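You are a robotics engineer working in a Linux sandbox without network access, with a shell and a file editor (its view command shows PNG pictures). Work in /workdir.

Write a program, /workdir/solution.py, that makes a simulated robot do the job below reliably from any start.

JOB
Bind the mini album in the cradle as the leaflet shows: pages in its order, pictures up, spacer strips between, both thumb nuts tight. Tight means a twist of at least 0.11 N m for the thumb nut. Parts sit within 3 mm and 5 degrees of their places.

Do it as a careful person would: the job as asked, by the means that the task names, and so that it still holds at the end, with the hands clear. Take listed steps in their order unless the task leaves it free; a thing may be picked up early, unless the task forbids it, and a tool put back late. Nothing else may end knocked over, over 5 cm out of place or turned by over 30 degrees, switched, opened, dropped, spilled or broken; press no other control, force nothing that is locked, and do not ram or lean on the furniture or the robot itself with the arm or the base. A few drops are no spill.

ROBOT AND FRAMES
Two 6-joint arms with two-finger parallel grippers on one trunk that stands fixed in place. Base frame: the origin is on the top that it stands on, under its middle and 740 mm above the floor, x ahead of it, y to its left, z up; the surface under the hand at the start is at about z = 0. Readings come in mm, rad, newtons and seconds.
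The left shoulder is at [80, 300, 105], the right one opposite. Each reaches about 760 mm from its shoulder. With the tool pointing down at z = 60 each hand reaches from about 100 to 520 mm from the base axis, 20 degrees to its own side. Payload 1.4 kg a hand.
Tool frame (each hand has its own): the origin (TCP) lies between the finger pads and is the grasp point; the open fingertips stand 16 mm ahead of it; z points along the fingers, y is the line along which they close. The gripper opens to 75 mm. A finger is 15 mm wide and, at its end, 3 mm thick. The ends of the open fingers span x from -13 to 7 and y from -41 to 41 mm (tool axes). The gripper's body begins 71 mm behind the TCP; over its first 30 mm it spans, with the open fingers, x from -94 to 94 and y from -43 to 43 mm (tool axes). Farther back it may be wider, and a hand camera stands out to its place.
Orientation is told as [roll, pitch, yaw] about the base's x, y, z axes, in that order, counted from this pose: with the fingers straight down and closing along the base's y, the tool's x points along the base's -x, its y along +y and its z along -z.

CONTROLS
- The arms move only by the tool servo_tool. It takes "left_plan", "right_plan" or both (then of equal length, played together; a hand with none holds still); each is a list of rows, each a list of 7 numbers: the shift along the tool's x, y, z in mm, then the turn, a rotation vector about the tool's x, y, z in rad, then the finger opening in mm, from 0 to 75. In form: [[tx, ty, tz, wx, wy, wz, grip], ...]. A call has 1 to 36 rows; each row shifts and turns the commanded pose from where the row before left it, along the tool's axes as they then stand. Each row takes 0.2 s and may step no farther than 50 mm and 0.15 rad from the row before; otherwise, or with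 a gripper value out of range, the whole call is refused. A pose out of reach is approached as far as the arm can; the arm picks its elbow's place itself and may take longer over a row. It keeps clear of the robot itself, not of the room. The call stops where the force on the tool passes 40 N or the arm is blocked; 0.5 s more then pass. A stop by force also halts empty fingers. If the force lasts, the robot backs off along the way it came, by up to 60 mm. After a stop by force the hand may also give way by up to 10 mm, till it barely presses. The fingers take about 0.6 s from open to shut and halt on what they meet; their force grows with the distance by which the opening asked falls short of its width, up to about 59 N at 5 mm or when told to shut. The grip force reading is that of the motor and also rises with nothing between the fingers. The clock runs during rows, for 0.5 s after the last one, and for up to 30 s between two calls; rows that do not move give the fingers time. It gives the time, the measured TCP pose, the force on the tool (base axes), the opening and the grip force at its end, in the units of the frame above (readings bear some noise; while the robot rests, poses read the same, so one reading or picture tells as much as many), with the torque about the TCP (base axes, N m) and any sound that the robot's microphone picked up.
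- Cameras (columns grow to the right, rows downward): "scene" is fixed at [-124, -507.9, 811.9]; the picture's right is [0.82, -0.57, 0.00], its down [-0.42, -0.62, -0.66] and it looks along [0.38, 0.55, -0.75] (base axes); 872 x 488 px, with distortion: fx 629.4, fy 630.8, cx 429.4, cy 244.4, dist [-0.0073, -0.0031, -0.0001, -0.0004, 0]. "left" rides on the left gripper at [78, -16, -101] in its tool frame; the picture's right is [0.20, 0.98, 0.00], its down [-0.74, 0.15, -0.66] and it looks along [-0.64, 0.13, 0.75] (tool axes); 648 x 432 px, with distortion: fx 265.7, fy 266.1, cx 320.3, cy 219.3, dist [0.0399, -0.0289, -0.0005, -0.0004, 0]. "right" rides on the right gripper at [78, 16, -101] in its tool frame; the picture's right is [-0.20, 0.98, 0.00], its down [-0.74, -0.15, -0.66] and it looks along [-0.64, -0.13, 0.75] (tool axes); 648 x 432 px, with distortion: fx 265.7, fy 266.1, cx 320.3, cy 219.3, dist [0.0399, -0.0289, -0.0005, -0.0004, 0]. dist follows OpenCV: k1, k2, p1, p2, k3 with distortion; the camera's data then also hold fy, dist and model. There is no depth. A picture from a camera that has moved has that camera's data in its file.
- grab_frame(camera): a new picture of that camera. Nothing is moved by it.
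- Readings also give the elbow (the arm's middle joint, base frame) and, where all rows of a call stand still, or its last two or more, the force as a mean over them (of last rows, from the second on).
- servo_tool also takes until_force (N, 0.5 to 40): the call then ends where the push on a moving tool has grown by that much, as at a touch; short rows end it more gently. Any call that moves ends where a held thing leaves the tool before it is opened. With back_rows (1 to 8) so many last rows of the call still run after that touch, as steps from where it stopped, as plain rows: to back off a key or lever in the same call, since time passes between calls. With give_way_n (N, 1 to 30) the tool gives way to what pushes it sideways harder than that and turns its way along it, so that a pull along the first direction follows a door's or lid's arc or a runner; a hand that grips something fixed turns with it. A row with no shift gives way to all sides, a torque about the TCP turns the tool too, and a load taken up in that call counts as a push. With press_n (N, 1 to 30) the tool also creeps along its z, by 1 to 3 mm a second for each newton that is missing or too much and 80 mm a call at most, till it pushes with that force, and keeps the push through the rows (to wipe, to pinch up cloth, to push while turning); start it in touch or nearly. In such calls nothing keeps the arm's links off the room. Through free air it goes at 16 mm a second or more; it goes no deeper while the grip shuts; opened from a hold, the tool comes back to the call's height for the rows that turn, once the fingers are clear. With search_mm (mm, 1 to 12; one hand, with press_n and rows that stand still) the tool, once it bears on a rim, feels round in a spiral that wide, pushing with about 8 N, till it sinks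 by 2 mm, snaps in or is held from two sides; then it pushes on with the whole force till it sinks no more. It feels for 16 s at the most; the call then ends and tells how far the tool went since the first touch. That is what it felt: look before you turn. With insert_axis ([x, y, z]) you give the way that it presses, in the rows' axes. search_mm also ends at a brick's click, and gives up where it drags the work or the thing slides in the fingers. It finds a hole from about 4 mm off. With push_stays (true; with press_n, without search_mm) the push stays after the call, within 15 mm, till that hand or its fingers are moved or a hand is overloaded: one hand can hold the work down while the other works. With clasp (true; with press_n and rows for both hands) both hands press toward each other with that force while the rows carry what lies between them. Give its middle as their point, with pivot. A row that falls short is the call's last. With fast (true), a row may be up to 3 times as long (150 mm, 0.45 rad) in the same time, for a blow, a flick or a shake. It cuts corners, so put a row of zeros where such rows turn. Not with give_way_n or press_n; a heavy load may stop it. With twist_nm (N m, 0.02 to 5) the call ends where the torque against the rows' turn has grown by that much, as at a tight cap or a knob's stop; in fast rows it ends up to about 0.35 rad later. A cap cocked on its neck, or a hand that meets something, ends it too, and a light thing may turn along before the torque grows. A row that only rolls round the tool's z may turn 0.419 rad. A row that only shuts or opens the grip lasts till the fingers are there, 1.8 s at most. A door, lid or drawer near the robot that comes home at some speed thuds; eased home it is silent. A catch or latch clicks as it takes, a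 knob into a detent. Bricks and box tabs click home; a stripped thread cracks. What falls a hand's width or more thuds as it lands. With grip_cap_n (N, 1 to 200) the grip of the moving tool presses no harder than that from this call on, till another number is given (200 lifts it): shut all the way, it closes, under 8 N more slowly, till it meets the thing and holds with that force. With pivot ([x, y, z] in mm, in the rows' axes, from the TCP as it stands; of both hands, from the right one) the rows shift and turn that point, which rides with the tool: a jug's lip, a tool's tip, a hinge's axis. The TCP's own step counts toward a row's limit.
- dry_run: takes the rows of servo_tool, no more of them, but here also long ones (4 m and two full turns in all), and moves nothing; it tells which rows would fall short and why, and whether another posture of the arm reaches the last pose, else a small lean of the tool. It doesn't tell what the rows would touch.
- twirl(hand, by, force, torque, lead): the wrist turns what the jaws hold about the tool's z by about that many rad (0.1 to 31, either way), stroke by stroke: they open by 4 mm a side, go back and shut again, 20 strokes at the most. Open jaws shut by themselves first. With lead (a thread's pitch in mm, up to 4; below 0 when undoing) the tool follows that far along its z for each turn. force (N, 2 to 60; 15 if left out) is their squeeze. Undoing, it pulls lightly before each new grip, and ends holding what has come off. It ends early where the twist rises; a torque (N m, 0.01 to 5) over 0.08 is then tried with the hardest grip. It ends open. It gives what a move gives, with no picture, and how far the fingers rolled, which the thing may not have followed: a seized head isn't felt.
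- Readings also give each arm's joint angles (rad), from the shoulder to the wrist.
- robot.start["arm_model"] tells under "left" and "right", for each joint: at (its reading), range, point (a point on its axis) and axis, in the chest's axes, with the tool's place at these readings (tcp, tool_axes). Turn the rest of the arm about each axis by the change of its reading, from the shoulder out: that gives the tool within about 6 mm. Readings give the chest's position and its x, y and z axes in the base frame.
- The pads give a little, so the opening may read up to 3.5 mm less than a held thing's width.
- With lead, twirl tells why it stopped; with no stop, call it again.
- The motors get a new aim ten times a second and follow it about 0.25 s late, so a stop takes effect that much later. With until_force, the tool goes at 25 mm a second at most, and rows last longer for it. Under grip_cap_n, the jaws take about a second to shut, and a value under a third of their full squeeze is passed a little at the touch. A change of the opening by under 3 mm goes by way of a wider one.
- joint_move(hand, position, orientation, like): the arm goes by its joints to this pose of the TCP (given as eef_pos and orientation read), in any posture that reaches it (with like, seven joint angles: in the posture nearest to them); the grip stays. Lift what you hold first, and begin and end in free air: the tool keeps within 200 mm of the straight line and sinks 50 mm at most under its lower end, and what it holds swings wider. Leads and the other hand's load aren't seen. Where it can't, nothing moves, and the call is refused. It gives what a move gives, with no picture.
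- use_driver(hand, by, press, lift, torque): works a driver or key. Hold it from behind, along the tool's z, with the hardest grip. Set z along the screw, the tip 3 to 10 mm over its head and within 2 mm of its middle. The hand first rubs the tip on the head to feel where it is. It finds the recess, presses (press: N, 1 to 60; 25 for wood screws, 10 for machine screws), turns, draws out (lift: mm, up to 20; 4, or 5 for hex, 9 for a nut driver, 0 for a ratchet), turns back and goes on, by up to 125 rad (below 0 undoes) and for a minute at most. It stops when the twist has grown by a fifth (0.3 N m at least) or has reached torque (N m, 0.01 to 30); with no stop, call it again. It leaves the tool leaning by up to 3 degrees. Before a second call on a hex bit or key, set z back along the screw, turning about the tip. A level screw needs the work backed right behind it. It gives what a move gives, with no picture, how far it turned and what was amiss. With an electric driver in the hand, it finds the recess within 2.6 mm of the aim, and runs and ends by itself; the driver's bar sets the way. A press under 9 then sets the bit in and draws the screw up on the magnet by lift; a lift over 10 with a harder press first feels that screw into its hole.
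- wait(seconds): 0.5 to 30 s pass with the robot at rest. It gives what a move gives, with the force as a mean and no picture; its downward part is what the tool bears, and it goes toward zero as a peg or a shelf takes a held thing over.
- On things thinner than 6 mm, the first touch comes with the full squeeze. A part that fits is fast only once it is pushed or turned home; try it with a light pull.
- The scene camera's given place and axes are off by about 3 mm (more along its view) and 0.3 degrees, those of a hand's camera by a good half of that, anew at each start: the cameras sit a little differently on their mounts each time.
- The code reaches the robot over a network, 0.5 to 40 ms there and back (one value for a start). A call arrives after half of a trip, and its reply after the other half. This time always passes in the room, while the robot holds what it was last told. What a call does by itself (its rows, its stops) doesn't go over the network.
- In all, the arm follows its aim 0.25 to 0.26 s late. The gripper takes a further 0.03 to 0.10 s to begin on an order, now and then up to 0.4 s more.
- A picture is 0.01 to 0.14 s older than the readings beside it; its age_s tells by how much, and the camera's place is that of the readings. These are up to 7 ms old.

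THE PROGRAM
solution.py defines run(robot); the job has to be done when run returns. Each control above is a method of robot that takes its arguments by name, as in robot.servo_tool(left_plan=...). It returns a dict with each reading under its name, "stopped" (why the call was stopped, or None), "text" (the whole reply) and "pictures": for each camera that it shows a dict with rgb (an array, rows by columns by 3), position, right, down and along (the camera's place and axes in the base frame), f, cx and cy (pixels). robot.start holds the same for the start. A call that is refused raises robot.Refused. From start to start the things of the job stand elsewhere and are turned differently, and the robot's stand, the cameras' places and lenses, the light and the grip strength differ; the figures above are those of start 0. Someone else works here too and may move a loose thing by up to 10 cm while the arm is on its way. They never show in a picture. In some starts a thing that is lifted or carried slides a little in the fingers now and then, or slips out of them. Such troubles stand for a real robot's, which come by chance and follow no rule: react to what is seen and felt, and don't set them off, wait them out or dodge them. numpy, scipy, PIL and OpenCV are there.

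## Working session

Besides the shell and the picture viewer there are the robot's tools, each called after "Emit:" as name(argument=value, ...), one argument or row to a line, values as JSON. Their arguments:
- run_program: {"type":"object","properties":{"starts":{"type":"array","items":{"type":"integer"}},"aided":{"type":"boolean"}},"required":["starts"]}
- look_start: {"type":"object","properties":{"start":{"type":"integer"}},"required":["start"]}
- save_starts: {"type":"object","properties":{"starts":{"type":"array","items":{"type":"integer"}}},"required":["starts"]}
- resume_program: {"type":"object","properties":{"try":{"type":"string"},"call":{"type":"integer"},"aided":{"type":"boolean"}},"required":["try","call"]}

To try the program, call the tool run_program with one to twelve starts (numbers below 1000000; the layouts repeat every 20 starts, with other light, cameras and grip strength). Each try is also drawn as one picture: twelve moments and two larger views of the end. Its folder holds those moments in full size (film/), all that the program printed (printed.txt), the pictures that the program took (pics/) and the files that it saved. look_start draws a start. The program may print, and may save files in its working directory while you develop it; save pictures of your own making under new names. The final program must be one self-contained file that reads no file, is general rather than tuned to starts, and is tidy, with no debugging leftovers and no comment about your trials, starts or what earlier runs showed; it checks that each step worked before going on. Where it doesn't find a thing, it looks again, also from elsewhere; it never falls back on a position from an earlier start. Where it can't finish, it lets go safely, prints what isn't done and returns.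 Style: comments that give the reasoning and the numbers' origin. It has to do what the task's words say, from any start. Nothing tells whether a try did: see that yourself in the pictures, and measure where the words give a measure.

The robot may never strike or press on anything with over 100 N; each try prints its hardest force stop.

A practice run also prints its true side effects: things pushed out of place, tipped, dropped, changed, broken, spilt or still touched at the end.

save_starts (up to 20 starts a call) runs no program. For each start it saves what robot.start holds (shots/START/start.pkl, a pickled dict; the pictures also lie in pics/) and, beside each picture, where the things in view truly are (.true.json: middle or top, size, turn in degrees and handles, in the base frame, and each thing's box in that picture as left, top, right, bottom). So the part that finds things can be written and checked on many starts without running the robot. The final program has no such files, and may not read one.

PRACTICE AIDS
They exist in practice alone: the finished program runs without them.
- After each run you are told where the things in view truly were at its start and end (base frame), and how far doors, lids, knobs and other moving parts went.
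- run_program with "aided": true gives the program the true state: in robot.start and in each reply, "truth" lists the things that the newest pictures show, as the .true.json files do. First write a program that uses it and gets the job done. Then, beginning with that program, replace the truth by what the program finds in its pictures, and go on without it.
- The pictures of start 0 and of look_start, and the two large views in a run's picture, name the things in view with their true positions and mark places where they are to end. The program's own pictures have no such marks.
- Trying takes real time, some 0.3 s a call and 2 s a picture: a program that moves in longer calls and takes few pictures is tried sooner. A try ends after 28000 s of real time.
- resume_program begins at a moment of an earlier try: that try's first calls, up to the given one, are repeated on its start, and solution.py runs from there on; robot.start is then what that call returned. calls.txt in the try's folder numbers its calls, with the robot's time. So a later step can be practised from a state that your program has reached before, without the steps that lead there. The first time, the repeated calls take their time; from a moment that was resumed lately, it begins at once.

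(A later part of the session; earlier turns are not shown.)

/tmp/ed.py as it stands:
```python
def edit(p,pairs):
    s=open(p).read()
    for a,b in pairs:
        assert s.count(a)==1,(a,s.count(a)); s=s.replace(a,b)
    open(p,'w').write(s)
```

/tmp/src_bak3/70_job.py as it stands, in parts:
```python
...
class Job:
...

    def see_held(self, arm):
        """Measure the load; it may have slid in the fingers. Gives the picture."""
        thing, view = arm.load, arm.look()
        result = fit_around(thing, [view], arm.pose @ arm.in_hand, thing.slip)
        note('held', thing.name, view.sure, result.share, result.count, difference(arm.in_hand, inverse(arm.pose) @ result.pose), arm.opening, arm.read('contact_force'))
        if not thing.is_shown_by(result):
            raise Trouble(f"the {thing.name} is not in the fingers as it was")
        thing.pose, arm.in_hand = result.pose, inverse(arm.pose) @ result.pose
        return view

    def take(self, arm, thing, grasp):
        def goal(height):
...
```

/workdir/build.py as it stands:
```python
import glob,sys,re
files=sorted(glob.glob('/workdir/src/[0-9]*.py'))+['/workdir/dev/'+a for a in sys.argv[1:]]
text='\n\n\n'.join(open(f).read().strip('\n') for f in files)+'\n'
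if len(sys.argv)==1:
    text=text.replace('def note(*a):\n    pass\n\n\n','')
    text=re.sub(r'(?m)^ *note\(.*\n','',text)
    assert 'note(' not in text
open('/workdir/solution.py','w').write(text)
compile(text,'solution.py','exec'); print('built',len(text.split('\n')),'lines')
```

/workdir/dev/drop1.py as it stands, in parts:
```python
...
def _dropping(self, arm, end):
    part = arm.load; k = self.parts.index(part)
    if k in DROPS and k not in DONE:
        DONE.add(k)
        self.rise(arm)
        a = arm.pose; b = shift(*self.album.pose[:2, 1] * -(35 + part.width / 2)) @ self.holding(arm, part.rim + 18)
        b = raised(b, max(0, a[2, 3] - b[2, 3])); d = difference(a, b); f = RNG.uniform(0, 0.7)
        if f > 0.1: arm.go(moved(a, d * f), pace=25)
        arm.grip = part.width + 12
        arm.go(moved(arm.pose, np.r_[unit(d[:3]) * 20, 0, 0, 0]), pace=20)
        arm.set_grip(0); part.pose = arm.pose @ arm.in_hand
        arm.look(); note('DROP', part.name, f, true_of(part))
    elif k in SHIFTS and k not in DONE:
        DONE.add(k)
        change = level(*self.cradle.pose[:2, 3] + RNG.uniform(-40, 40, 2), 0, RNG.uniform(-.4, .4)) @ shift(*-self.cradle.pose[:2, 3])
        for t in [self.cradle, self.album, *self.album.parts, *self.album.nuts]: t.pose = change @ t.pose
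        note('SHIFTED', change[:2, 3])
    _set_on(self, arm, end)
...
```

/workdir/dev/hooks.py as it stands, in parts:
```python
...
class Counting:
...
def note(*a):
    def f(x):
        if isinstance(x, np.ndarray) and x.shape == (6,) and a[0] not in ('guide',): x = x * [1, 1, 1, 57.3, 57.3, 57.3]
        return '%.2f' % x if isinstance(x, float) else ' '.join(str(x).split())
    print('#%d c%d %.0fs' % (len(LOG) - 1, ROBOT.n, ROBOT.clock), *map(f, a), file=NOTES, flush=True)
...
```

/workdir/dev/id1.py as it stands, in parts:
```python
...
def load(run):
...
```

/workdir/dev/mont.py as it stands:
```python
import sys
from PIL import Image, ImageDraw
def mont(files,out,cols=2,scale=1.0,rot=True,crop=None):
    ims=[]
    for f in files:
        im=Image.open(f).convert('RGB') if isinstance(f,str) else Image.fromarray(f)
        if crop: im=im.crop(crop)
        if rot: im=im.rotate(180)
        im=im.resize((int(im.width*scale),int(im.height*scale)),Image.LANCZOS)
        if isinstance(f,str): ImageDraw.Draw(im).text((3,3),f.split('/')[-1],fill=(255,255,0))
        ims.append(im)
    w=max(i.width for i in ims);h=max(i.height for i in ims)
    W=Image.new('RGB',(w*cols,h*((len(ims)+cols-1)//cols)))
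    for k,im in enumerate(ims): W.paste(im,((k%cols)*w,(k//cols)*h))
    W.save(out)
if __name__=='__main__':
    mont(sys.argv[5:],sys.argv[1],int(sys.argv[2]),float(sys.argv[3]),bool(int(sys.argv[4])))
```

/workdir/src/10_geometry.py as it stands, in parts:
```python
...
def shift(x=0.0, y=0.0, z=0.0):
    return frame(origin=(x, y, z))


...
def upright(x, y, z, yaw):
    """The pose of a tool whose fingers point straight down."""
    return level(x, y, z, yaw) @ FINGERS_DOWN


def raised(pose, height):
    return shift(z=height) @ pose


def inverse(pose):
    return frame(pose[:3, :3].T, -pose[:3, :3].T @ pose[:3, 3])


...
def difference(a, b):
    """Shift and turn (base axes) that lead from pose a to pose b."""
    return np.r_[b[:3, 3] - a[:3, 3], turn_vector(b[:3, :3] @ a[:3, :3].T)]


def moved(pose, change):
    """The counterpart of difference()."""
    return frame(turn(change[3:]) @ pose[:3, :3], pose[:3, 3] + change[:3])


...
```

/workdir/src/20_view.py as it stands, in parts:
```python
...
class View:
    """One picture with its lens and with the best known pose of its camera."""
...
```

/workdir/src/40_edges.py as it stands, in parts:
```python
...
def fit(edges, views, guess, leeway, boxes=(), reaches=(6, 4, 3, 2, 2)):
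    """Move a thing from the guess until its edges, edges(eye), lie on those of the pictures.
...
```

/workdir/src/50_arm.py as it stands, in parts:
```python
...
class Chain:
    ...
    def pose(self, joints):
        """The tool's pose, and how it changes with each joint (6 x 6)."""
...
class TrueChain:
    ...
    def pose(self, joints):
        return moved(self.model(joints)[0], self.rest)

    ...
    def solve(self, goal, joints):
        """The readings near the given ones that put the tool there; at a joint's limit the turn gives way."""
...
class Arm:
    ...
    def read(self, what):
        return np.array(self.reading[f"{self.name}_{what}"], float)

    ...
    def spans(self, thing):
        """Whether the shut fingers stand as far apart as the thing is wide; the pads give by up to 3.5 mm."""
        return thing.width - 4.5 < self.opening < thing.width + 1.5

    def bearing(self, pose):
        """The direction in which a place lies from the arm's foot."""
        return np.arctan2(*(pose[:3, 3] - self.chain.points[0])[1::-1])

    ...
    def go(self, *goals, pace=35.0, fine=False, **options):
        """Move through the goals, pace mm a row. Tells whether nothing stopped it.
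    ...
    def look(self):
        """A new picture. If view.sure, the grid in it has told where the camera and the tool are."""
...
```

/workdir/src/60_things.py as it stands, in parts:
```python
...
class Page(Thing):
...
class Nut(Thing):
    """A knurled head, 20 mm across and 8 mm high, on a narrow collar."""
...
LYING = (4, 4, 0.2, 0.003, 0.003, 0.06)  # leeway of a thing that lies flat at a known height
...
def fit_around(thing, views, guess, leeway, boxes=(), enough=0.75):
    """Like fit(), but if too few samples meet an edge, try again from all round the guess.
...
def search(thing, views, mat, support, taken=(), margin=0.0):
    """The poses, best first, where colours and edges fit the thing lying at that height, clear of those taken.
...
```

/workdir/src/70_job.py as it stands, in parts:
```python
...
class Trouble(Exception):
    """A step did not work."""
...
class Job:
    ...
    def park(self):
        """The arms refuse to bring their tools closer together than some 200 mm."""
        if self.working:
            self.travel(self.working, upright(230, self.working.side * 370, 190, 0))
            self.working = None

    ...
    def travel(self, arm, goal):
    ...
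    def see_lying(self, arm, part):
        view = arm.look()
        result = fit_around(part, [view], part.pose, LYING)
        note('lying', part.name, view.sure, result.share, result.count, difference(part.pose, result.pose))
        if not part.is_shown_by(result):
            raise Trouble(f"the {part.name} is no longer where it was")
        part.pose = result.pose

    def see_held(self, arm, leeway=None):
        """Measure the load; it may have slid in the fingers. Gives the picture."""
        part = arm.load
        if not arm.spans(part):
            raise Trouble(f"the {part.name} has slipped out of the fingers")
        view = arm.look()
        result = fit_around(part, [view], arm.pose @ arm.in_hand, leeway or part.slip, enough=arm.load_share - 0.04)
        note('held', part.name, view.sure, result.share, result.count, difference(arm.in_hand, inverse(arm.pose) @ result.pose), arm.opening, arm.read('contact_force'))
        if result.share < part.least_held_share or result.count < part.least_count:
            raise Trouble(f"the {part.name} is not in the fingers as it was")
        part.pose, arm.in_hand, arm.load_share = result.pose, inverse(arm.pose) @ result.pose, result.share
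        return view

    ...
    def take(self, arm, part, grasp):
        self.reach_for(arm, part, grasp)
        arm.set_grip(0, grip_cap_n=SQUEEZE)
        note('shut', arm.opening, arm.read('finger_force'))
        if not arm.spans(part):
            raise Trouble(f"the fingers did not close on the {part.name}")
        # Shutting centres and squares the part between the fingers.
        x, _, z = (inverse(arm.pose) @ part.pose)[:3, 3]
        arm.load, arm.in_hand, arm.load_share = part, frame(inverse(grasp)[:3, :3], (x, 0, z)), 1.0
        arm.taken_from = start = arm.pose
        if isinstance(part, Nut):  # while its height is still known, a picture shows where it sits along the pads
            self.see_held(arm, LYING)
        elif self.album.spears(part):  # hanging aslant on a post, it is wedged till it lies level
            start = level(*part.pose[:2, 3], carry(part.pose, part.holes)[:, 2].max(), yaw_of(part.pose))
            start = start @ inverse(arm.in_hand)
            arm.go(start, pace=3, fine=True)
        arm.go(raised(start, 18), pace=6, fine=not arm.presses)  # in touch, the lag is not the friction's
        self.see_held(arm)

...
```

```bash
cd /workdir/dev; cat > t14.py <<'E'
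from lib import *
def mk(d):
    v=View.__new__(View); v.rgb=cv2.imdecode(d['rgb'],1).astype(np.float32); v.soft=cv2.GaussianBlur(v.rgb,(0,0),.6); v.size=np.array(v.rgb.shape[1::-1])
    v.focal,v.centre,v.dist=d['lens']; v.free=np.unpackbits(d['free']).reshape(v.rgb.shape[:2])
    for a in d:
        if a not in('rgb','lens','free'): setattr(v,a,d[a])
    return v
if __name__=='__main__':
    L=pickle.load(open('/tmp/nutviews.pkl','rb')); nut=Nut()
    rows=[]
    for d in L:
        v=mk(d); P=v.tool@v.in_hand
        rs=[fit(nut.edges,[v],raised(P,-s),nut.slip) for s in (0,-3.5,3.5,7,10.5)]
        sl=[P[2,3]-r.pose[2,3] for r in rs]
        t=[x for x in (v.truth or []) if 'nut' in x['name']]
        ts=None
        if t:
            t=min(t,key=lambda x:np.linalg.norm(np.array(x['centre'])-P[:3,3])); ts=P[2,3]-(t['centre'][2]-6)
        rows.append((d['run'],d['index'],d['where'],ts,sl,[r.share for r in rs],[r.count for r in rs]))
    pickle.dump(rows,open('/tmp/nutrows.pkl','wb'))
E
time python t14.py; python - <<'E'
import pickle,numpy as np
np.set_printoptions(precision=2,suppress=True,linewidth=200)
R=pickle.load(open('/tmp/nutrows.pkl','rb'))
right=[];wrong=[]
for run,k,w,ts,sl,sh,c in R:
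    if ts is None: continue
    sl=np.array(sl); sh=np.array(sh); ok=np.abs(sl-ts)<2.2
    a=sh[ok].max() if ok.any() else 0; b=sh[~ok].max() if (~ok).any() else 0
    right.append(a); wrong.append(b)
    if b>a-0.1 or abs(ts)>2.2: print(run,k,w[9:],'%.1f'%ts,sl,sh)
print(len(right),np.percentile(right,[0,1,5,25,50]),np.percentile(wrong,[50,90,99,100]))
E
```

```text
032_start32 161 take -2.4 [-5.11 -5.16  4.16  4.81 11.9 ] [0.79 0.75 0.39 0.39 0.27]
032_start32 162 set_on 3.1 [ 0.   -0.13  0.11  9.14  9.51] [0.79 0.79 0.82 0.33 0.33]
032_start32 163 guide_down 2.7 [-0.02 -0.2   0.13  8.76  9.05] [0.86 0.82 0.86 0.27 0.27]
032_start32 164 guide_down 2.8 [-0.02 -0.14  0.12  5.64  9.62] [0.82 0.82 0.79 0.13 0.12]
032_start32 165 guide_down 2.4 [-0.01 -0.13  0.07  8.31 10.  ] [0.79 0.75 0.71 0.23 0.21]
032_start32 166 guide_down 2.8 [-0.16 -0.28 -0.04  5.31  9.52] [0.79 0.68 0.86 0.13 0.09]
032_start32 167 guide_down 3.0 [-0.13 -0.16 -0.1   8.17  9.36] [0.86 0.86 0.86 0.19 0.06]
032_start32 168 guide_down 2.9 [-0.05 -0.13  0.06  8.38  9.44] [0.82 0.82 0.86 0.16 0.12]
032_start32 169 guide_down 3.0 [ 0.02 -0.07  0.12  6.6   8.61] [0.86 0.86 0.86 0.13 0.13]
032_start32 170 guide_down 2.6 [-0.07 -0.12  0.    8.38  9.38] [0.83 0.83 0.79 0.1  0.12]
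032_start32 171 guide_down 3.2 [ 0.04 -0.    0.12  6.26  8.72] [0.79 0.82 0.76 0.17 0.13]
032_start32 172 guide_down 3.2 [-0.02 -0.14  0.11  8.44  9.35] [0.71 0.68 0.76 0.19 0.19]
032_start32 173 guide_down 2.7 [-0.04 -0.14  0.04  8.43  8.96] [0.79 0.75 0.82 0.19 0.16]
032_start32 174 guide_down 3.2 [-0.16 -0.21 -0.09  8.45  9.08] [0.79 0.75 0.79 0.16 0.12]
032_start32 175 guide_down 2.6 [0.26 0.13 0.39 9.48 9.81] [0.79 0.71 0.79 0.12 0.12]
032_start33 143 take -2.6 [-4.29 -4.28  4.38  4.68 12.84] [0.9  0.87 0.5  0.58 0.38]
032_start33 149 guide_down 2.1 [-0.02 -0.09  0.02  8.37  8.97] [0.9  0.93 0.93 0.25 0.18]
033_start20 202 set_on 2.2 [-0.24 -0.35 -0.14  8.22 10.87] [0.86 0.86 0.86 0.44 0.35]
033_start20 203 guide_down 2.5 [ 0.11  0.07  0.14 10.   10.22] [0.9  0.9  0.93 0.32 0.26]
033_start20 208 guide_down 2.3 [-0.07 -0.12 -0.02  8.91  9.58] [0.86 0.82 0.86 0.16 0.12]
033_start20 209 guide_down 2.2 [-0.05 -0.09 -0.    4.11  9.72] [0.79 0.75 0.79 0.07 0.18]
033_start20 212 guide_down 2.3 [-0.08 -0.18 -0.02 10.36 10.63] [0.82 0.82 0.82 0.35 0.41]
033_start20 213 guide_down 2.3 [-0.06 -0.08 -0.06  9.79 10.9 ] [0.79 0.79 0.79 0.26 0.26]
033_start20 214 guide_down 2.4 [-0.04 -0.02 -0.04  9.92 10.86] [0.79 0.79 0.79 0.38 0.26]
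033_start20 221 set_on 2.4 [ 0.   -0.86  0.98  1.96 12.5 ] [0.89 0.83 0.9  0.82 0.39]
033_start20 228 set_on 3.4 [-0.03 -0.87  0.92  1.87 12.49] [0.89 0.83 0.9  0.79 0.3 ]
033_start20 235 set_on 2.3 [-0.09 -0.91  0.83 11.2  12.46] [0.93 0.86 0.93 0.48 0.48]
033_start20 242 set_on 3.2 [-0.03 -0.9   0.96  1.94 12.63] [0.93 0.82 0.9  0.82 0.42]
033_start35 183 set_on 4.6 [-0.22 -3.5   5.35  5.35  5.41] [0.43 0.67 0.69 0.66 0.73]
033_start37 185 take -1.8 [-4.47 -4.54  4.44  5.06 12.82] [0.69 0.83 0.41 0.31 0.2 ]
033_start37 186 set_on 2.0 [-0.27 -0.38 -0.18  8.72  8.94] [0.86 0.83 0.86 0.56 0.53]
033_start37 187 guide_down 2.2 [ 0.01  0.02  0.09  8.63 10.08] [1.   1.   1.   0.29 0.19]
033_start37 188 guide_down 2.3 [-0.14 -0.17 -0.08  5.98  9.6 ] [0.93 0.93 0.9  0.22 0.25]
033_start37 189 guide_down 3.4 [-0.03 -0.05  0.04  8.56 11.69] [0.93 0.93 0.93 0.24 0.13]
033_start37 190 guide_down 3.0 [-0.03 -0.06  0.1   8.66 12.37] [0.86 0.86 0.86 0.21 0.29]
033_start37 191 guide_down 3.3 [ 0.1  -6.99  0.13  8.82 12.18] [0.79 0.43 0.79 0.12 0.13]
033_start37 192 guide_down 3.1 [-0.04 -0.07  0.03  8.34 11.96] [0.87 0.86 0.87 0.18 0.15]
033_start37 193 guide_down 2.3 [-0.12 -0.24  0.02  8.78 12.13] [0.8  0.79 0.76 0.12 0.1 ]
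033_start37 194 guide_down 2.6 [ 0.08 -0.08  0.18  8.75 12.45] [0.8  0.76 0.8  0.09 0.08]
033_start37 195 guide_down 2.3 [-0.03 -0.15 -0.03  9.17 12.37] [0.76 0.76 0.77 0.09 0.15]
033_start37 196 guide_down 3.4 [ 0.01 -0.13  0.12  7.7  12.22] [0.8  0.86 0.8  0.03 0.08]
033_start37 197 guide_down 3.0 [-0.   -0.12  0.1   6.79 12.23] [0.79 0.79 0.77 0.16 0.13]
033_start37 198 guide_down 3.4 [ 0.04 -0.07  0.14  9.29 12.3 ] [0.83 0.83 0.8  0.12 0.18]
033_start37 199 guide_down 2.4 [-0.07 -0.23  0.03  9.21 12.17] [0.79 0.72 0.8  0.09 0.15]
033_start37 200 guide_down 3.0 [-0.11 -0.16 -0.04  9.08 12.19] [0.83 0.83 0.8  0.09 0.18]
033_start37 201 guide_down 2.4 [-0.   -0.15  0.05  9.08 12.18] [0.72 0.69 0.73 0.18 0.15]
033_start37 202 guide_down 2.5 [-0.01 -0.14  0.05  8.88 12.38] [0.83 0.79 0.83 0.21 0.15]
033_start37 203 guide_down 2.4 [-0.01 -0.18  0.08  7.45 12.36] [0.76 0.69 0.73 0.09 0.15]
033_start37 210 set_on 3.4 [ 0.04  0.03  0.12  9.19 12.37] [0.86 0.86 0.83 0.18 0.13]
033_start37 217 set_on 2.9 [ 0.09  0.02  0.11  8.45 12.18] [0.9  0.9  0.9  0.21 0.15]
033_start37 224 set_on 3.2 [-0.07 -0.15  0.    8.26 11.81] [0.93 0.93 0.97 0.12 0.15]
033_start37 231 set_on 2.6 [-0.08 -0.17  0.04  7.74 11.07] [0.76 0.66 0.76 0.18 0.17]
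035_start40 154 take -1.6 [-4.14 -4.19  5.38  5.66 12.71] [0.93 0.85 0.33 0.36 0.27]
039_start10 219 take -3.1 [ 0.1  -1.52  0.35  6.64 10.64] [0.57 0.38 0.61 0.23 0.21]
039_start10 220 take -3.5 [ 0.64  0.48  0.78  6.57 10.58] [0.55 0.62 0.55 0.35 0.53]
039_start10 221 set_on -4.1 [ 0.28  0.08  3.58  5.86 11.09] [0.59 0.62 0.4  0.35 0.34]
039_start10 222 guide_down -3.4 [ 1.47 -3.27  1.67  5.49  9.32] [0.48 0.46 0.48 0.42 0.24]
039_start10 223 guide_down -5.3 [-0.41 -0.74  0.4   4.03 11.74] [0.41 0.45 0.45 0.45 0.11]
039_start10 224 guide_down -4.1 [0.95 0.36 1.14 5.32 8.8 ] [0.52 0.34 0.52 0.42 0.26]
039_start10 225 guide_down -5.8 [-0.16 -0.7   0.73  6.97 10.57] [0.41 0.31 0.41 0.27 0.08]
039_start10 226 guide_down -5.5 [-0.19 -0.51  2.53  6.84 10.85] [0.41 0.41 0.2  0.33 0.14]
039_start10 227 guide_down -5.4 [-0.04 -0.23  0.78  7.38  7.58] [0.34 0.38 0.41 0.24 0.24]
039_start10 228 guide_down -4.9 [ 0.65  0.23  0.96  4.7  14.26] [0.55 0.38 0.52 0.35 0.28]
042_start51 153 take -2.3 [-3.36 -3.35  5.33  5.46  8.66] [0.79 0.85 0.35 0.44 0.28]
042_start51 157 guide_down -2.1 [ 0.05 -0.08  0.19  5.42  9.75] [0.86 0.76 0.89 0.13 0.09]
042_start51 161 guide_down -2.1 [-0.02 -0.12  0.07  0.4   9.72] [0.86 0.79 0.86 0.79 0.09]
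042_start55 226 set_on 9.8 [ 0.44  0.36  0.52 10.18 10.24] [0.43 0.41 0.46 0.73 0.76]
042_start55 227 guide_down 8.9 [-0.06 -0.11  0.01 10.03 10.06] [0.59 0.59 0.59 0.79 0.76]
042_start55 228 guide_down 8.8 [-0.03 -0.08 -0.02  9.77  9.81] [0.41 0.41 0.41 0.76 0.76]
042_start55 229 guide_down 8.8 [-0.12 -0.11 -0.09  9.76  9.74] [0.45 0.45 0.45 0.76 0.76]
042_start55 230 guide_down 8.9 [-0.06 -0.07 -0.07  9.77  9.76] [0.41 0.41 0.41 0.69 0.69]
042_start55 231 guide_down 8.4 [-0.79 -0.78 -0.79  9.36  9.35] [0.43 0.43 0.41 0.72 0.69]
042_start55 232 guide_down 7.7 [-1.76 -1.76  8.19  8.17  8.14] [0.44 0.44 0.75 0.75 0.75]
042_start55 233 guide_down 7.5 [-2.29 -2.32  7.62  7.64  7.62] [0.63 0.56 0.69 0.66 0.66]
042_start55 240 set_on 10.1 [ 2.46 -4.97  2.47  5.72  9.17] [0.52 0.41 0.52 0.5  0.72]
600 [0.   0.   0.   0.76 0.83] [0.3  0.59 0.93 1.  ]
real	0m43.734s
user	0m42.820s
sys	0m1.016s
```

```bash
cd /workdir/dev; cat > t15.py <<'E'
from t14 import *
import re
from multiprocessing import Pool
def thing(name):
    if name.endswith('page'): return Page(name.split()[0])
    return {'spacer strip':Strip,'post cover':PostCover,'patterned cover':PatternedCover,'thumb nut':Nut}[name]()
def do(d):
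    run=d.split('/')[-1]; out=[]
    want=[];prev=1
    for l in open(d+'/notes.txt'):
        if ' shut ' in l: prev=1
        m=re.match(r'#(\d+) \S+ \S+ held (.*?) (True|False) (\S+) (\d+)',l)
        if m:
            if float(m[4])<prev-0.04 and (prev<1 or float(m[4])<.75): want.append((int(m[1]),float(m[4]),prev))
            prev=float(m[4])
    L=sum((pickle.load(open(f,'rb')) for f in sorted(glob.glob(d+'/views*.pkl'))),[])
    for k,sh,prev in want:
        x=L[k]
        if x.get('load') is None: continue
        v=mk(x); part=thing(x['load']); P=v.tool@v.in_hand
        a=fit_around(part,[v],P,part.slip,enough=prev-.04); b=fit_around(part,[v],raised(P,-7.5),part.slip,enough=prev-.04)
        key=part.name if 'cover' in part.name else part.name.split()[-1]
        t=[x for x in (v.truth or []) if x['name'].endswith(key)]; ts=np.nan
        if t:
            t=min(t,key=lambda x:np.linalg.norm(np.array(x['centre'])-P[:3,3]-(0,0,part.height/2))); ts=P[2,3]-(t['centre'][2]-part.height/2)
        out.append((run,k,part.name,x['where'][9:],prev,a.share,b.share,P[2,3]-a.pose[2,3],P[2,3]-b.pose[2,3],ts))
    return out
if __name__=='__main__':
    ds=[d for d in sorted(glob.glob('/workdir/runs/0[34]*')) if int(d.split('/')[-1][:3]) in (33,34,35,42)]
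    with Pool(2) as p: R=sum(p.map(do,ds,1),[])
    pickle.dump(R,open('/tmp/heldrows.pkl','wb')); print(len(R))
    for r in R:
        if (r[6]>r[5]-0.05 and abs(r[7]-r[8])>2) or abs(r[9])>4 : print(*[('%.2f'%x if isinstance(x,float) else x) for x in r])
E
export OMP_NUM_THREADS=1 OPENBLAS_NUM_THREADS=1; time timeout 570 python t15.py
```

```text
297
035_start41 56 spacer strip guide_down 0.97 0.82 0.78 -1.94 0.62 0.00
042_start46 66 green page set_on 0.96 0.90 0.89 4.65 4.78 4.20
042_start55 226 thumb nut set_on 0.79 0.43 0.76 0.44 10.14 9.82
042_start55 228 thumb nut guide_down 0.59 0.41 0.76 -0.03 9.79 8.79
042_start55 230 thumb nut guide_down 0.45 0.41 0.69 -0.06 9.75 8.88
042_start55 240 thumb nut set_on 0.63 0.52 0.72 2.46 9.32 10.08
real	1m38.320s
user	3m4.902s
sys	0m2.193s
```

```bash
cd /workdir; python - <<'E'
exec(open('/tmp/ed.py').read())
edit('src/70_job.py',[
('''    def see_held(self, arm, leeway=None):
        """Measure the load; it may have slid in the fingers. Gives the picture."""
        part = arm.load
        if not arm.spans(part):
            raise Trouble(f"the {part.name} has slipped out of the fingers")
        view = arm.look()
        result = fit_around(part, [view], arm.pose @ arm.in_hand, leeway or part.slip, enough=arm.load_share - 0.04)
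''','''    def see_held(self, arm):
        """Measure the load; it may have slid in the fingers. Gives the picture."""
        part = arm.load
        if not arm.spans(part):
            raise Trouble(f"the {part.name} has slipped out of the fingers")
        view, guess, enough = arm.look(), arm.pose @ arm.in_hand, arm.load_share - 0.04
        result = fit_around(part, [view], guess, part.slip, enough=enough)
        if result.share < enough:  # that search reaches 6 mm down, the fingertips up to 13
            lower = fit_around(part, [view], raised(guess, -7.5), part.slip, enough=enough)
            result = lower if lower.share > result.share + 0.08 else result
'''),
('''            self.see_held(arm, LYING)
''','''            part.pose = arm.pose @ arm.in_hand
            self.see_lying(arm, part)
            arm.in_hand = inverse(arm.pose) @ part.pose
'''),
])
E
python - <<'E'
import re,glob,numpy as np,collections
np.set_printoptions(precision=1,suppress=True,linewidth=200)
fz=[];steps=collections.defaultdict(list)
for f in sorted(glob.glob('/workdir/runs/0[34]*/notes.txt')):
    run=f.split('/')[-2]
    if int(run[:3]) not in (33,34,35,42): continue
    L=open(f).read().split('\n'); n=0; part=None; maxf=0
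    for i,l in enumerate(L):
        m=re.search(r'held (.*?) (True|False) (\S+) (\d+) \[(.*?)\] (\S+) \[(.*?)\]',l)
        if m:
            d=np.array(m[5].split(),float); F=np.array(m[7].split(),float)
            if abs(d[2])>2 or abs(d[0])>2: print(run,l[:150])
            g=re.search(r'guide (\S+) \[(.*?)\]',L[i+1])
            rim={'post cover':6,'thumb nut':47}.get(m[1],44)
            if g and np.array(g[2].split(),float).min()>rim+1.5: fz.append((F[2],run,l[:12],m[1]))
            part=m[1]
        if ' guide ' in l: n+=1
        if ' TRUE ' in l and part: steps[part.split()[-1] if 'cover' not in part else part].append(n); n=0
fz.sort(reverse=True); print(len(fz),fz[:25])
for k,v in steps.items(): print(k,np.bincount(v))
E
```

```text
033_start20 #201 c487 599s held thumb nut True 0.86 29 [-0. -0.02 -2.76 -0. 0. 0. ] 18.70 [ 0.5 -2. -2.8]
033_start35 #94 c220 259s held yellow page True 0.94 189 [ 0.12 -0.03 3.4 0.39 -2.67 -0.01] 57.10 [ 0.5 -0.1 -2.9]
033_start35 #128 c298 338s held blue page True 0.92 189 [-0.12 -0.04 3.78 -0.04 -2.08 -0.17] 57.10 [-0.9 -0.7 2.5]
033_start35 #146 c343 386s held patterned cover True 0.91 163 [ 0.01 -0.05 4.72 0.43 -2.67 -0.21] 59.10 [-1.8 -4.4 -0.8]
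033_start35 #183 c431 501s held thumb nut True 0.77 30 [ 0. 0.05 5.37 0. -0. 0. ] 18.40 [ 3. -2.1 1.5]
033_start36 #76 c174 206s held green page True 0.94 202 [-0.4 -0.01 6.13 0.56 -2.18 0.17] 57.30 [0.4 0.5 2.6]
033_start36 #165 c381 421s held patterned cover True 0.94 163 [-0.05 -0. 2.95 0.08 -1.64 0.06] 59.20 [1.2 1.8 1.9]
033_start37 #15 c33 58s held post cover True 0.84 290 [-0.46 0.01 6.69 0.12 -1.51 -0.07] 59.30 [0.5 0. 1.3]
033_start37 #68 c158 186s held green page True 0.95 193 [-0.03 0.01 3.74 -0.14 -2.35 0.22] 57.30 [ 0.2 -1.5 2.6]
033_start37 #185 c456 568s held thumb nut True 0.93 29 [-0. 0.05 -4.61 0. 0. 0. ] 19.00 [-6.3 -5.2 -1.7]
033_start38 #39 c90 117s held red page True 0.94 201 [-0.03 0.01 5.03 0.29 -2.32 0.02] 57.10 [ 0.5 -2.3 2.3]
033_start38 #88 c208 252s held yellow page True 0.98 202 [-0.57 0.07 7.12 0.11 -3.33 0.19] 57.20 [-0.6 1.2 0.9]
033_start38 #135 c321 372s held patterned cover True 0.94 165 [-0.05 0. 5.55 -0.49 -2.4 -0.01] 59.00 [-1.5 -2.1 1.7]
033_start39 #68 c153 189s held spacer strip True 0.79 71 [ 2.19 0.21 -3.33 0.23 1.88 -0.02] 19.30 [-1.5 -2.1 -1.8]
033_start39 #69 c155 192s held spacer strip True 0.97 72 [-2.09 -0.23 3.11 -0.05 -0.13 -0.15] 19.30 [3.3 4.8 5.3]
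033_start39 #145 c337 389s held spacer strip True 0.99 69 [ 2.42 0.36 -3.36 0.59 2.18 0.25] 19.40 [-3. -5.8 -2. ]
033_start39 #146 c339 391s held spacer strip True 0.96 70 [-2.67 -0.39 3.86 -0.18 -2.14 -0.31] 19.40 [3.4 5.7 5. ]
033_start39 #150 c347 400s held spacer strip True 0.97 70 [-1.87 -0.27 2.39 0.21 -0.98 0.05] 19.40 [2. 3.9 1.4]
033_start39 #153 c353 406s held spacer strip True 0.96 69 [ 2.34 0.27 -3.19 0.04 1.82 0.07] 19.40 [0.2 0.6 0.9]
033_start39 #154 c355 408s held spacer strip True 0.97 70 [-1.91 -0.23 2.45 0.2 -1.28 0.02] 19.40 [0.9 1.8 1.5]
034_start0 #34 c75 100s held spacer strip True 0.90 77 [ 0.55 0.21 3.1 -0.62 -1.07 0.12] 19.30 [-0.1 -0.1 2.7]
034_start0 #63 c153 178s held patterned cover True 0.91 161 [-0.02 0.03 2.34 -0.01 -1.94 0.11] 59.10 [ 0.3 0.4 -3.3]
034_start1 #13 c29 51s held post cover True 0.85 277 [ 0.09 -0.01 3.72 0.57 -1.15 0.13] 59.00 [2.1 1. 2.2]
034_start13 #52 c125 144s held thumb nut True 0.86 29 [-2.15 0.28 -0.01 0. -0. -0. ] 18.40 [-6.7 5.3 -1.2]
034_start2 #65 c166 202s held blue page True 0.80 192 [-2.54 0.07 0.2 0.28 0.81 1.14] 57.30 [-1.8 -4.4 -1.9]
035_start35 #41 c94 128s held red page True 0.90 195 [-0.06 -0.01 6.5 -0.33 -2.29 -0.13] 57.30 [-0.4 1.4 1. ]
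035_start35 #84 c195 234s held spacer strip True 0.87 71 [ 0.49 0.13 -2.34 -0.01 -3.02 -0.15] 19.20 [2.1 4.4 0.6]
035_start35 #85 c197 235s held spacer strip True 0.86 72 [-0.42 -0.09 2.3 -0.09 3.12 0.12] 19.20 [-5.5 -6.6 -2. ]
035_start37 #62 c146 182s held green page True 0.94 192 [-0.02 -0.04 3.7 0.64 -1.7 0.08] 57.30 [0.3 0.3 1.9]
035_start37 #71 c169 206s held spacer strip True 1.00 77 [ 0.27 0.01 2.41 0.14 -0.62 0.1 ] 19.20 [ 1.1 -0.2 -2.4]
035_start37 #134 c319 371s held patterned cover True 0.92 165 [-0.05 0.02 3.9 0.04 -1.89 -0.24] 59.00 [-1.2 -2.4 0. ]
035_start40 #154 c362 406s held thumb nut True 0.96 28 [-2.74 -0.38 -0.01 0. -0. 0. ] 18.60 [-0.8 -0.2 1.1]
035_start42 #94 c218 260s held yellow page True 0.97 201 [ 0.43 0.03 5.26 0.66 -2.2 0.32] 57.30 [ 0.6 -2.5 1.2]
042_start138 #63 c143 180s held spacer strip True 0.88 72 [-0.55 0.28 -3.31 0.06 -5.29 -0.51] 18.90 [ 0. -1. 2.]
042_start138 #64 c145 181s held spacer strip True 0.87 71 [ 0.47 -0.31 3.3 0.08 4.8 0.4 ] 18.90 [-4.6 -8.7 0.8]
042_start43 #15 c33 62s held post cover True 0.77 299 [-0.04 0. 8.03 -0.26 -2.62 0. ] 59.20 [0. 0.1 1.8]
042_start46 #66 c154 186s held green page True 0.90 194 [ 0.16 -0.02 4.65 0.46 -2.01 0.06] 57.20 [ 0.6 -0.4 2.5]
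042_start47 #62 c141 180s held spacer strip True 0.86 71 [ 0.9 0.15 -2.08 -0.29 -1.96 -0.07] 19.50 [-4.2 -5.5 -2.1]
042_start47 #198 c480 592s held thumb nut True 0.90 29 [-2.16 -0.22 -0.01 -0. -0. -0. ] 19.00 [-7.5 5.2 0.7]
042_start49 #181 c446 561s held thumb nut True 0.83 29 [-2.15 -0.15 -0.01 -0. -0. -0. ] 18.70 [-2.9 1.7 0.7]
042_start51 #63 c143 186s held spacer strip True 0.99 77 [-0.14 0.06 2.44 0.08 -0.83 -0.15] 19.40 [-1. -0.7 1.6]
042_start51 #105 c242 294s held yellow page True 0.93 198 [-0.21 0.04 5.66 0.4 -0.2 0.65] 57.00 [-2.4 1.7 0.4]
042_start51 #153 c361 428s held thumb nut True 0.93 28 [-2.58 0.1 -0.01 -0. -0. 0. ] 18.60 [-5.4 5.8 -1.2]
042_start55 #233 c553 647s held thumb nut True 0.63 27 [-0. 0.05 -2.29 0. 0. 0. ] 18.60 [ 1.8 -0.6 13.8]
042_start55 #240 c570 677s held thumb nut True 0.52 27 [ 0. 0.02 2.46 0. -0. -0. ] 18.50 [ 0.1 0.7 -1.1]
042_start57 #15 c33 62s held post cover True 0.87 270 [ 0.03 -0.02 2.57 0.28 -1.12 0.09] 59.30 [0.8 0.3 1.7]
1130 [(np.float64(14.5), '042_start55', '#232 c551 64', 'thumb nut'), (np.float64(14.5), '042_start55', '#231 c549 64', 'thumb nut'), (np.float64(13.8), '042_start55', '#233 c553 64', 'thumb nut'), (np.float64(11.3), '042_start55', '#229 c545 64', 'thumb nut'), (np.float64(10.4), '042_start55', '#230 c547 64', 'thumb nut'), (np.float64(8.6), '033_start20', '#213 c511 62', 'thumb nut'), (np.float64(8.2), '033_start20', '#211 c507 61', 'thumb nut'), (np.float64(8.1), '033_start20', '#214 c513 62', 'thumb nut'), (np.float64(7.3), '042_start55', '#228 c543 63', 'thumb nut'), (np.float64(4.9), '033_start20', '#212 c509 62', 'thumb nut'), (np.float64(3.5), '035_start41', '#127 c301 35', 'spacer strip'), (np.float64(3.3), '035_start44', '#124 c285 31', 'spacer strip'), (np.float64(3.2), '042_start8', '#77 c176 210',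 'green page'), (np.float64(3.1), '042_start46', '#94 c220 258', 'yellow page'), (np.float64(3.1), '034_start3', '#24 c55 76s ', 'spacer strip'), (np.float64(3.1), '033_start35', '#49 c110 141', 'red page'), (np.float64(3.0), '042_start9', '#34 c75 99s ', 'spacer strip'), (np.float64(3.0), '035_start41', '#52 c121 156', 'spacer strip'), (np.float64(3.0), '035_start41', '#147 c346 40', 'patterned cover'), (np.float64(3.0), '034_start13', '#30 c67 86s ', 'spacer strip'), (np.float64(3.0), '034_start1', '#31 c69 92s ', 'spacer strip'), (np.float64(3.0), '033_start37', '#137 c325 36', 'patterned cover'), (np.float64(3.0), '033_start34', '#100 c232 27', 'yellow page'), (np.float64(2.9), '042_start54', '#62 c146 190', 'green page'), (np.float64(2.9), '042_start51', '#78 c178 223', 'green page')]
post cover [0 0 0 1 2 4 5 1 3 1 2 2 5 2 2 2 0 0 0 0 0 0 0 0 0 0 0 0 0 0 0 0 0 0 0 0 0 0 0 0 1]
strip [ 0  0  0  8 12 29 27 23 13  7 12  3  2  1  2  1  1]
page [ 0  0  0  1 15 36 23 12  8  4  3  3  3]
patterned cover [ 0  0  0 10  6  2  4  0  4  0  1]
nut [23  0  0 14 12  9  6  5  1  0  1  1]
```

```bash
cd /workdir; sed -n '/PLAN post cover/,/STATE.*strip/p' runs/042_start43/notes.txt | cut -c1-200 | head -120
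```

```text
#10 c22 45s PLAN post cover right 0.01 [ 1. -0. 0.]
#11 c24 49s lying post cover True 0.88 346 [-0.37 0.14 -0.06 -0.07 -0.05 -0.06]
#12 c26 53s lying post cover True 0.87 319 [-0.05 0.05 -0.02 -0.08 -0.09 0.06]
#12 c26 53s grasp error [-0.66 -0.9 -3.74] [1.3 0. 2.5]
#13 c28 54s lying post cover True 0.86 293 [-0.03 0.05 -0.02 -0.07 -0.05 -0.04]
#13 c28 54s grasp error [ 0.26 -0.34 0.28] [4. 0.8 0.1]
#13 c29 55s shut 59.20 26.3
#14 c31 56s held post cover True 0.78 260 [ 0.21 0.09 -0.67 0.4 -0.47 0.04] 59.20 [-0.1 1.6 -3.4]
#15 c33 62s held post cover True 0.77 299 [-0.04 0. 8.03 -0.26 -2.62 0. ] 59.20 [0. 0.1 1.8]
#15 c33 62s cradle 0.87 189 [-0.07 -0.23 0. 0. -0. 0.06]
#16 c35 63s held post cover True 0.85 299 [-0.18 0.03 0.56 0.26 -0.74 0.05] 59.20 [0.4 1.5 1. ]
#16 c35 63s guide 2.81 [15.39 13. ] False
#17 c37 65s held post cover True 0.86 299 [ 0.08 -0.02 0.02 0. 0.15 0.09] 59.20 [-1. -1.1 1.1]
#17 c37 65s guide 1.27 [8.3 8.95] False
#18 c39 67s held post cover True 0.82 301 [ 0.05 0.1 0.06 -0.18 0.09 -0.05] 59.20 [4.1 7. 1.4]
#18 c39 67s guide 1.77 [5.2 6.46] False
#19 c41 69s held post cover True 0.85 300 [-0.08 -0.11 0.06 0.18 -0.09 0. ] 59.20 [2.7 5.1 0.8]
#19 c41 69s guide 0.76 [7.35 7.72] False
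#20 c43 71s held post cover True 0.76 300 [ 0.15 0.07 -0.04 -0.04 0.12 0.04] 59.20 [1.9 3.8 0.2]
#20 c43 71s guide 0.78 [8.8 9.51] False
#21 c45 74s held post cover True 0.84 301 [-0.19 0.01 0.12 -0.16 -0.15 -0.1 ] 59.20 [-3.8 -5.4 -1.1]
#21 c45 74s guide 1.07 [10.45 10.33] False
#22 c47 76s held post cover True 0.83 299 [ 0.24 0.02 -0.2 0.15 0.12 0.02] 59.20 [ 4.6 7.5 -0.1]
#22 c47 76s guide 1.21 [6.85 7.41] False
#23 c49 77s held post cover True 0.79 301 [-0.2 -0.04 0.32 -0.13 0. -0.02] 59.20 [0.4 1.8 1. ]
#23 c49 77s guide 1.06 [8.92 9.15] False
#24 c51 79s held post cover True 0.84 299 [ 0.08 -0.12 -0.43 0.38 -0.07 0.06] 59.20 [ 5.3 6.3 -0.3]
#24 c51 79s guide 1.23 [6.61 7.02] False
#25 c53 81s held post cover True 0.83 301 [-0.09 0.12 0.35 -0.38 0.03 -0.04] 59.20 [0.4 1.1 1.2]
#25 c53 81s guide 0.46 [9.63 9.61] False
#26 c55 83s held post cover True 0.84 299 [ 0.02 -0.04 -0.17 0.19 -0.12 -0. ] 59.20 [ 0. -0.2 4.4]
#26 c55 83s guide 1.35 [5.8 5.24] False
#27 c57 85s held post cover True 0.76 299 [ 0.64 -0.05 -0.49 0.53 -0.05 0.06] 59.20 [-2.7 -3.2 -2.5]
#27 c57 85s guide 1.12 [7.15 7.1 ] False
#28 c59 88s held post cover True 0.85 299 [-0.73 0.1 0.41 -0.64 -0.44 -0.07] 59.20 [-4. -7.8 -1.3]
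#28 c59 88s guide 1.83 [11.34 10. ] False
#29 c61 90s held post cover True 0.79 299 [ 0.85 -0.16 -0.71 0.82 0.41 0.12] 59.20 [3.2 5.1 0.1]
#29 c61 90s guide 1.05 [7.42 7.13] False
#30 c63 92s held post cover True 0.86 301 [-0.84 0.13 0.9 -0.76 -0.31 -0.11] 59.20 [-2.5 -4.2 -1.3]
#30 c63 92s guide 1.69 [10.43 9.66] False
#31 c65 94s held post cover True 0.81 299 [ 0.6 -0.01 -0.58 0.35 0.28 0.09] 59.20 [4.1 6.1 0.8]
#31 c65 94s guide 1.39 [6.04 6.33] False
#32 c67 97s held post cover True 0.83 301 [-0.6 0.01 0.75 -0.46 -0.16 -0.11] 59.20 [-0.3 1. 0.2]
#32 c67 97s guide 0.91 [9.12 8.6 ] False
#33 c69 98s held post cover True 0.85 299 [-0.09 -0.03 -0.01 0.25 -2.28 -0.02] 59.20 [2.8 8.2 6.8]
#33 c69 98s guide 0.91 [5.84 0.6 ] False
#34 c71 101s held post cover True 0.80 300 [ 0.04 -0.01 0.22 0.02 0.16 0.07] 59.20 [-0.1 -0.7 1.5]
#34 c71 101s guide 2.31 [9.37 9.08] False
#35 c73 103s held post cover True 0.87 299 [ 0.2 0.03 -0.42 0.14 -0.04 0. ] 59.20 [2.8 3.9 0.8]
#35 c73 103s guide 0.87 [7.34 7.71] False
#36 c75 105s held post cover True 0.84 298 [-0.59 -0.1 0.57 -0.05 -2.74 -0.05] 59.20 [4.1 7.6 6.3]
#36 c75 105s guide 1.25 [5.56 0.1 ] False
#37 c77 107s held post cover True 0.84 299 [ 0.02 0.05 0.17 -0.13 0.14 -0.01] 59.20 [-1.9 -6.2 -1.3]
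#37 c77 107s guide 1.44 [9.31 8.97] False
#38 c79 109s held post cover True 0.82 299 [ 0.1 0.01 -0.11 0.02 0.07 0. ] 59.20 [0.7 2.4 0.9]
#38 c79 109s guide 1.27 [9.19 9.54] False
#39 c81 110s held post cover True 0.82 299 [ 0.02 0.05 -0.16 0.02 -0.13 -0.01] 59.20 [1.6 3.2 0.9]
#39 c81 110s guide 1.25 [5.47 5.55] False
#40 c83 113s held post cover True 0.80 298 [ 0.18 -0.02 -0.24 0.12 0.11 0.08] 59.20 [1.2 4. 1.2]
#40 c83 113s guide 0.99 [7.83 8.23] False
#40 c84 114s TROUBLE the post cover caught on its way down
#46 c98 133s cradle 0.67 703 [-0.04 0.16 -0.2 -0.05 -0. -0.05]
#46 c98 133s search red page 0.95 0.94 [ 0.02 0.02 0.22 -0.33 -1.21 0. ]
#46 c98 133s search yellow page 0.97 0.96 [-0.14 0.09 0.55 -0.02 -0.78 0.04]
#46 c98 133s search green page 0.98 0.97 [-0.01 -0.02 0.08 -0.16 1.38 -0.01]
#46 c98 133s search blue page 0.97 0.95 [-0.02 -0.01 0.13 -0.44 1.46 0.02]
#46 c98 133s search spacer strip 0.99 0.98 [-0.11 0.05 -0.14 0.25 2.66 -0.09]
#46 c98 133s search spacer strip 0.94 0.94 [-0.13 -0.06 0.13 0.78 2.97 -0.1 ]
#46 c98 133s search spacer strip 0.98 0.98 [ 0.66 0.16 -0.83 0.45 -3.59 0.26]
#46 c98 133s search thumb nut 0.74 0.75 [ 0.12 -0.28 -0.37 0. 0. 0. ]
#46 c98 133s found [('patterned cover', None), ('red page', [385.0, 186.0, 20.0]), ('yellow page', [385.0, 336.0, 20.0]), ('green page', [275.0, 335.0, 20.0]), ('blue page', [275.0, 185.0, 20.0]), ('s
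#47 c101 164s held post cover True 0.82 299 [-0.36 -0.08 0.38 -0.19 -0.24 -0.1 ] 59.20 [-0.6 0.2 0.5]
#47 c101 164s cradle 0.91 187 [-0.02 -0.2 0. 0. -0. 0.09]
#48 c103 166s held post cover True 0.83 298 [ 0.6 0.07 -0.75 0.44 0.25 0.14] 59.20 [-2.1 -2. -1. ]
#48 c103 166s guide 1.46 [14.97 14.76] False
#49 c105 168s held post cover True 0.85 298 [-0.07 -0.08 0.2 0.01 0.07 -0.03] 59.20 [0.2 2.2 1.6]
#49 c105 168s guide 1.48 [ 9.55 10.63] False
#50 c107 170s held post cover True 0.80 299 [-0.27 0.09 0.54 -0.37 -0.07 -0.11] 59.20 [-2.2 -4.6 0.1]
#50 c107 170s guide 0.89 [ 9.43 10.21] False
#51 c109 172s held post cover True 0.84 298 [-0.26 -0.04 -0.07 -0.08 -0.22 -0.04] 59.20 [4.5 6.6 2.6]
#51 c109 172s guide 1.52 [5.75 5.93] False
#52 c111 174s held post cover True 0.82 299 [ 0. 0.03 0.03 -0.11 0.05 0.04] 59.20 [1.6 4.1 0.9]
#52 c111 174s guide 1.59 [9.05 9.64] False
#53 c113 176s held post cover True 0.81 299 [ 0.3 0.03 -0.08 0.18 0.2 0.04] 59.20 [ 0.2 -1.1 -0.5]
#53 c113 176s guide 1.05 [8.9 8.82] False
#54 c115 178s held post cover True 0.80 298 [ 0.27 -0.05 -0.54 0.33 0.13 0.08] 59.20 [6. 9.7 0.4]
#54 c115 178s guide 0.91 [6.81 7.58] False
#55 c117 180s held post cover True 0.84 298 [-0.47 0.05 0.38 -0.37 -0.41 -0.07] 59.20 [-1.3 -3.7 0.3]
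#55 c117 180s guide 1.44 [10.56 9.71] False
#56 c119 181s held post cover True 0.84 298 [ 0.22 0.04 0. 0.06 0.24 -0. ] 59.20 [2.4 7.3 1.9]
#56 c119 181s guide 1.34 [5.84 6.28] False
#57 c121 184s held post cover True 0.83 298 [ 0.36 0.01 -0.31 0.11 0.25 0.15] 59.20 [1.3 1.2 0.6]
#57 c121 184s guide 0.76 [ 9.47 10.46] False
#58 c123 185s held post cover True 0.71 296 [-0.17 -0.14 -0.46 0.37 -0.5 -0.03] 59.20 [0.9 1.6 0.4]
#58 c123 185s guide 0.31 [2.19 1.98] False
#59 c125 187s held post cover True 0.82 298 [ 0.02 0.04 0.25 -0.17 0.23 0.02] 59.20 [-1.3 -0.5 1.8]
#59 c125 187s guide 0.29 [0.91 1.19] False
#60 c127 188s held post cover True 0.80 298 [-0.02 0.01 0.05 -0.01 0.01 -0.03] 59.20 [-3. -3.9 3. ]
#60 c127 188s guide 0.32 [0.83 1.13] False
#61 c129 189s held post cover True 0.83 298 [-0.01 -0.01 0.02 -0.01 -0.09 -0.01] 59.20 [-1.6 2.3 4.6]
#61 c129 189s guide 0.31 [0.84 1.16] False
#62 c131 190s held post cover True 0.84 298 [-0.07 0. 0.1 -0.03 -0.04 -0.04] 59.20 [3.7 8.9 8.4]
#62 c131 190s guide 0.35 [0.78 1. ] True
#63 c135 193s seated 0.86 346 [ 0.3 -0.2 0.81 0.05 -0.51 0.1 ] 0.45 [0.86 0.76]
#63 c135 193s TRUE ([280.0, 20.0, 54.0], -90.0, 0, [32.0, 76.0]) [281.02 19.98 32.47]
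#63 c135 193s STATE 135 spacer strip
```

```bash
cd /workdir; cat dev/friction0.py dev/resume0.py dev/twist0.py; ls runs/042_start43 | head -40; grep STATE runs/042_start43/notes.txt | head -3
```

```text
def run(robot):
    global ROBOT
    ROBOT = Counting(robot)
    job = Job(ROBOT)
    job.find_mat()
    arm = job.right
    job.travel(arm, job.station(arm, 20, 110))
    p0 = arm.read_pose()[:3, 3]; q0 = arm.joints
    def show(tag):
        note(tag, arm.read_pose()[:3, 3] - p0, np.round((arm.joints - q0) * 1e3).astype(int), arm.read('contact_force'))
    show('arrived')
    for k in range(3):
        arm.reading = ROBOT.wait(seconds=0.5); show('wait')
    for k in range(6):
        arm.play([arm.command]); show('zero')
    note(arm.reading['text'])
    for k in range(3):
        arm.play([arm.command] * 4); show('zero4')
    for k in range(10):
        arm.play([raised(arm.command, -1)]); show('down1')
    for k in range(5):
        arm.play([raised(arm.command, -1), raised(arm.command, -2), raised(arm.command, -3)]); show('down3')
    for k in range(5):
        arm.play([raised(arm.command, 3)] * 3); show('up3+2')
    for k in range(8):
        arm.play([shift(x=1) @ arm.command]); show('x1')
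    for k in range(8):
        arm.play([shift(x=-1) @ arm.command] * 3); show('x-1+2')
RUN, CALL = '027_start22', 189
_play = Arm.play
def _logged_play(self, poses, **o):
    r = _play(self, poses, **o)
    note('play', self.name, r, len(poses), poses[-1][:3, 3], self.read('eef_pos'), self.read('joint angles'), [l for l in self.reading['text'].split('\n') if ':' not in l[:22] or 'short' in l])
    return r
Arm.play = _logged_play
def run(robot):
    global ROBOT
    ROBOT = Counting(robot, CALL)
    job = load_state(RUN, CALL)
    try:
        for a in job.arms: a.reading = robot.start
        note('x', job.left.read('eef_pos'), job.right.read('eef_pos'), job.working.name, job.right.chain.low.tolist(), job.right.chain.high.tolist())
        job.fetch(job.strips[2])
    except Exception:
        print(traceback.format_exc()[-600:])
    save_log()
def run(robot):
    global ROBOT
    ROBOT = Counting(robot, 849)
    job = load_state('039_start12', 849)
    for a in job.arms: a.reading = robot.start
    for nut, cap in zip(job.nuts, (40, 200)):
        arm = job.left
        arm.grip, nut.views = nut.width + 14, ()
        job.travel(arm, job.at_nut(arm, nut, 0, 20)); job.see_nut(arm, nut)
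        job.travel(arm, job.at_nut(arm, nut, STROKE, 20))
        job.grip_nut(arm, nut)
        arm.set_grip(0, grip_cap_n=cap)
        start = frame(arm.pose[:3, :3], np.r_[nut.pose[:2, 3], arm.pose[2, 3]]); out = []
        for k in range(30):
            arm.swivel(level(*nut.pose[:3, 3], -0.08 * k) @ shift(*-nut.pose[:3, 3]) @ start, nut.pose[:3, 3], -0.08, 0.045)
            r = ROBOT.wait(seconds=0.6); m = r['left_moment'][2]
            ROBOT.grab_frame(camera='left')
            out.append('%d:%.2f/%d/%.1f' % (round(np.degrees(yaw_of(inverse(start) @ arm.pose))), m, true_of(nut)[1], arm.opening))
        print(cap, r['left_finger_force'], ' '.join(out))
        job.let_go(arm, nut.width + 8)
    job.park()
calls.txt
film
film.png
notes.txt
pics
printed.txt
solution.py
state_135.pkl
state_167.pkl
state_20.pkl
state_202.pkl
state_239.pkl
state_266.pkl
state_299.pkl
state_328.pkl
state_378.pkl
state_405.pkl
state_436.pkl
state_468.pkl
state_598.pkl
state_727.pkl
state_823.pkl
views00.pkl
views01.pkl
views02.pkl
views03.pkl
views04.pkl
#10 c20 41s STATE 20 post cover
#63 c135 193s STATE 135 spacer strip
#77 c167 224s STATE 167 red page
```

```bash
cd /workdir; cat > dev/friction1.py <<'E'
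def run(robot):
    global ROBOT
    ROBOT = Counting(robot)
    job = Job(ROBOT)
    rng = np.random.default_rng(1)
    for arm, x, y in ((job.right, 280, 20), (job.right, 340, -80), (job.right, 230, -70), (job.left, 340, -30)):
        job.travel(arm, upright(x, y, 120, arm.bearing(shift(x, y)) + 0.5))
        base = arm.pose
        for mode in ('A', 'B15', 'B30', 'C'):
            errs, downs = [], []
            for k in range(9):
                goal = moved(base, np.r_[rng.normal(0, 0.7, 3), 0, 0, rng.normal(0, 0.006)])
                def approach(goal):
                    here = arm.pose
                    ch = difference(here, goal); ch[3:5] = 0; goal = moved(here, ch)
                    if mode == 'A':
                        arm.go(raised(goal, 6), goal, pace=3, fine=True)
                    elif mode == 'C':
                        arm.go(raised(goal, 14), goal, pace=4, fine=True)
                    else:
                        q = arm.true.solve(goal, arm.joints); dq = arm.true.solve(raised(goal, 6), q) - q
                        m = int(mode[1:]) / 1000
                        dq[1:] = np.where(dq[1:] < 0, -1, 1) * np.maximum(np.abs(dq[1:]), m); dq[0] = m
                        dq[4:] = m
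                        arm.go(arm.true.pose(q + dq), goal, pace=3, fine=True)
                    return difference(goal, arm.pose)
                e = approach(goal)
                if k: errs.append(e)
                if k in (4, 8):
                    p = arm.pose; arm.go(raised(p, -7), pace=3, fine=True, until_force=20); downs.append(difference(raised(p, -7), arm.pose)[:3])
                    if k == 4: approach(base)
            e = np.array(errs)
            note(arm.name, x, y, mode, 'rms', np.sqrt((e ** 2).mean(0)), 'max', np.abs(e[:, :3]).max(0), 'down', np.ravel(downs))
    job.park()
E
python build.py hooks.py friction1.py
```

```text
built 1966 lines
```

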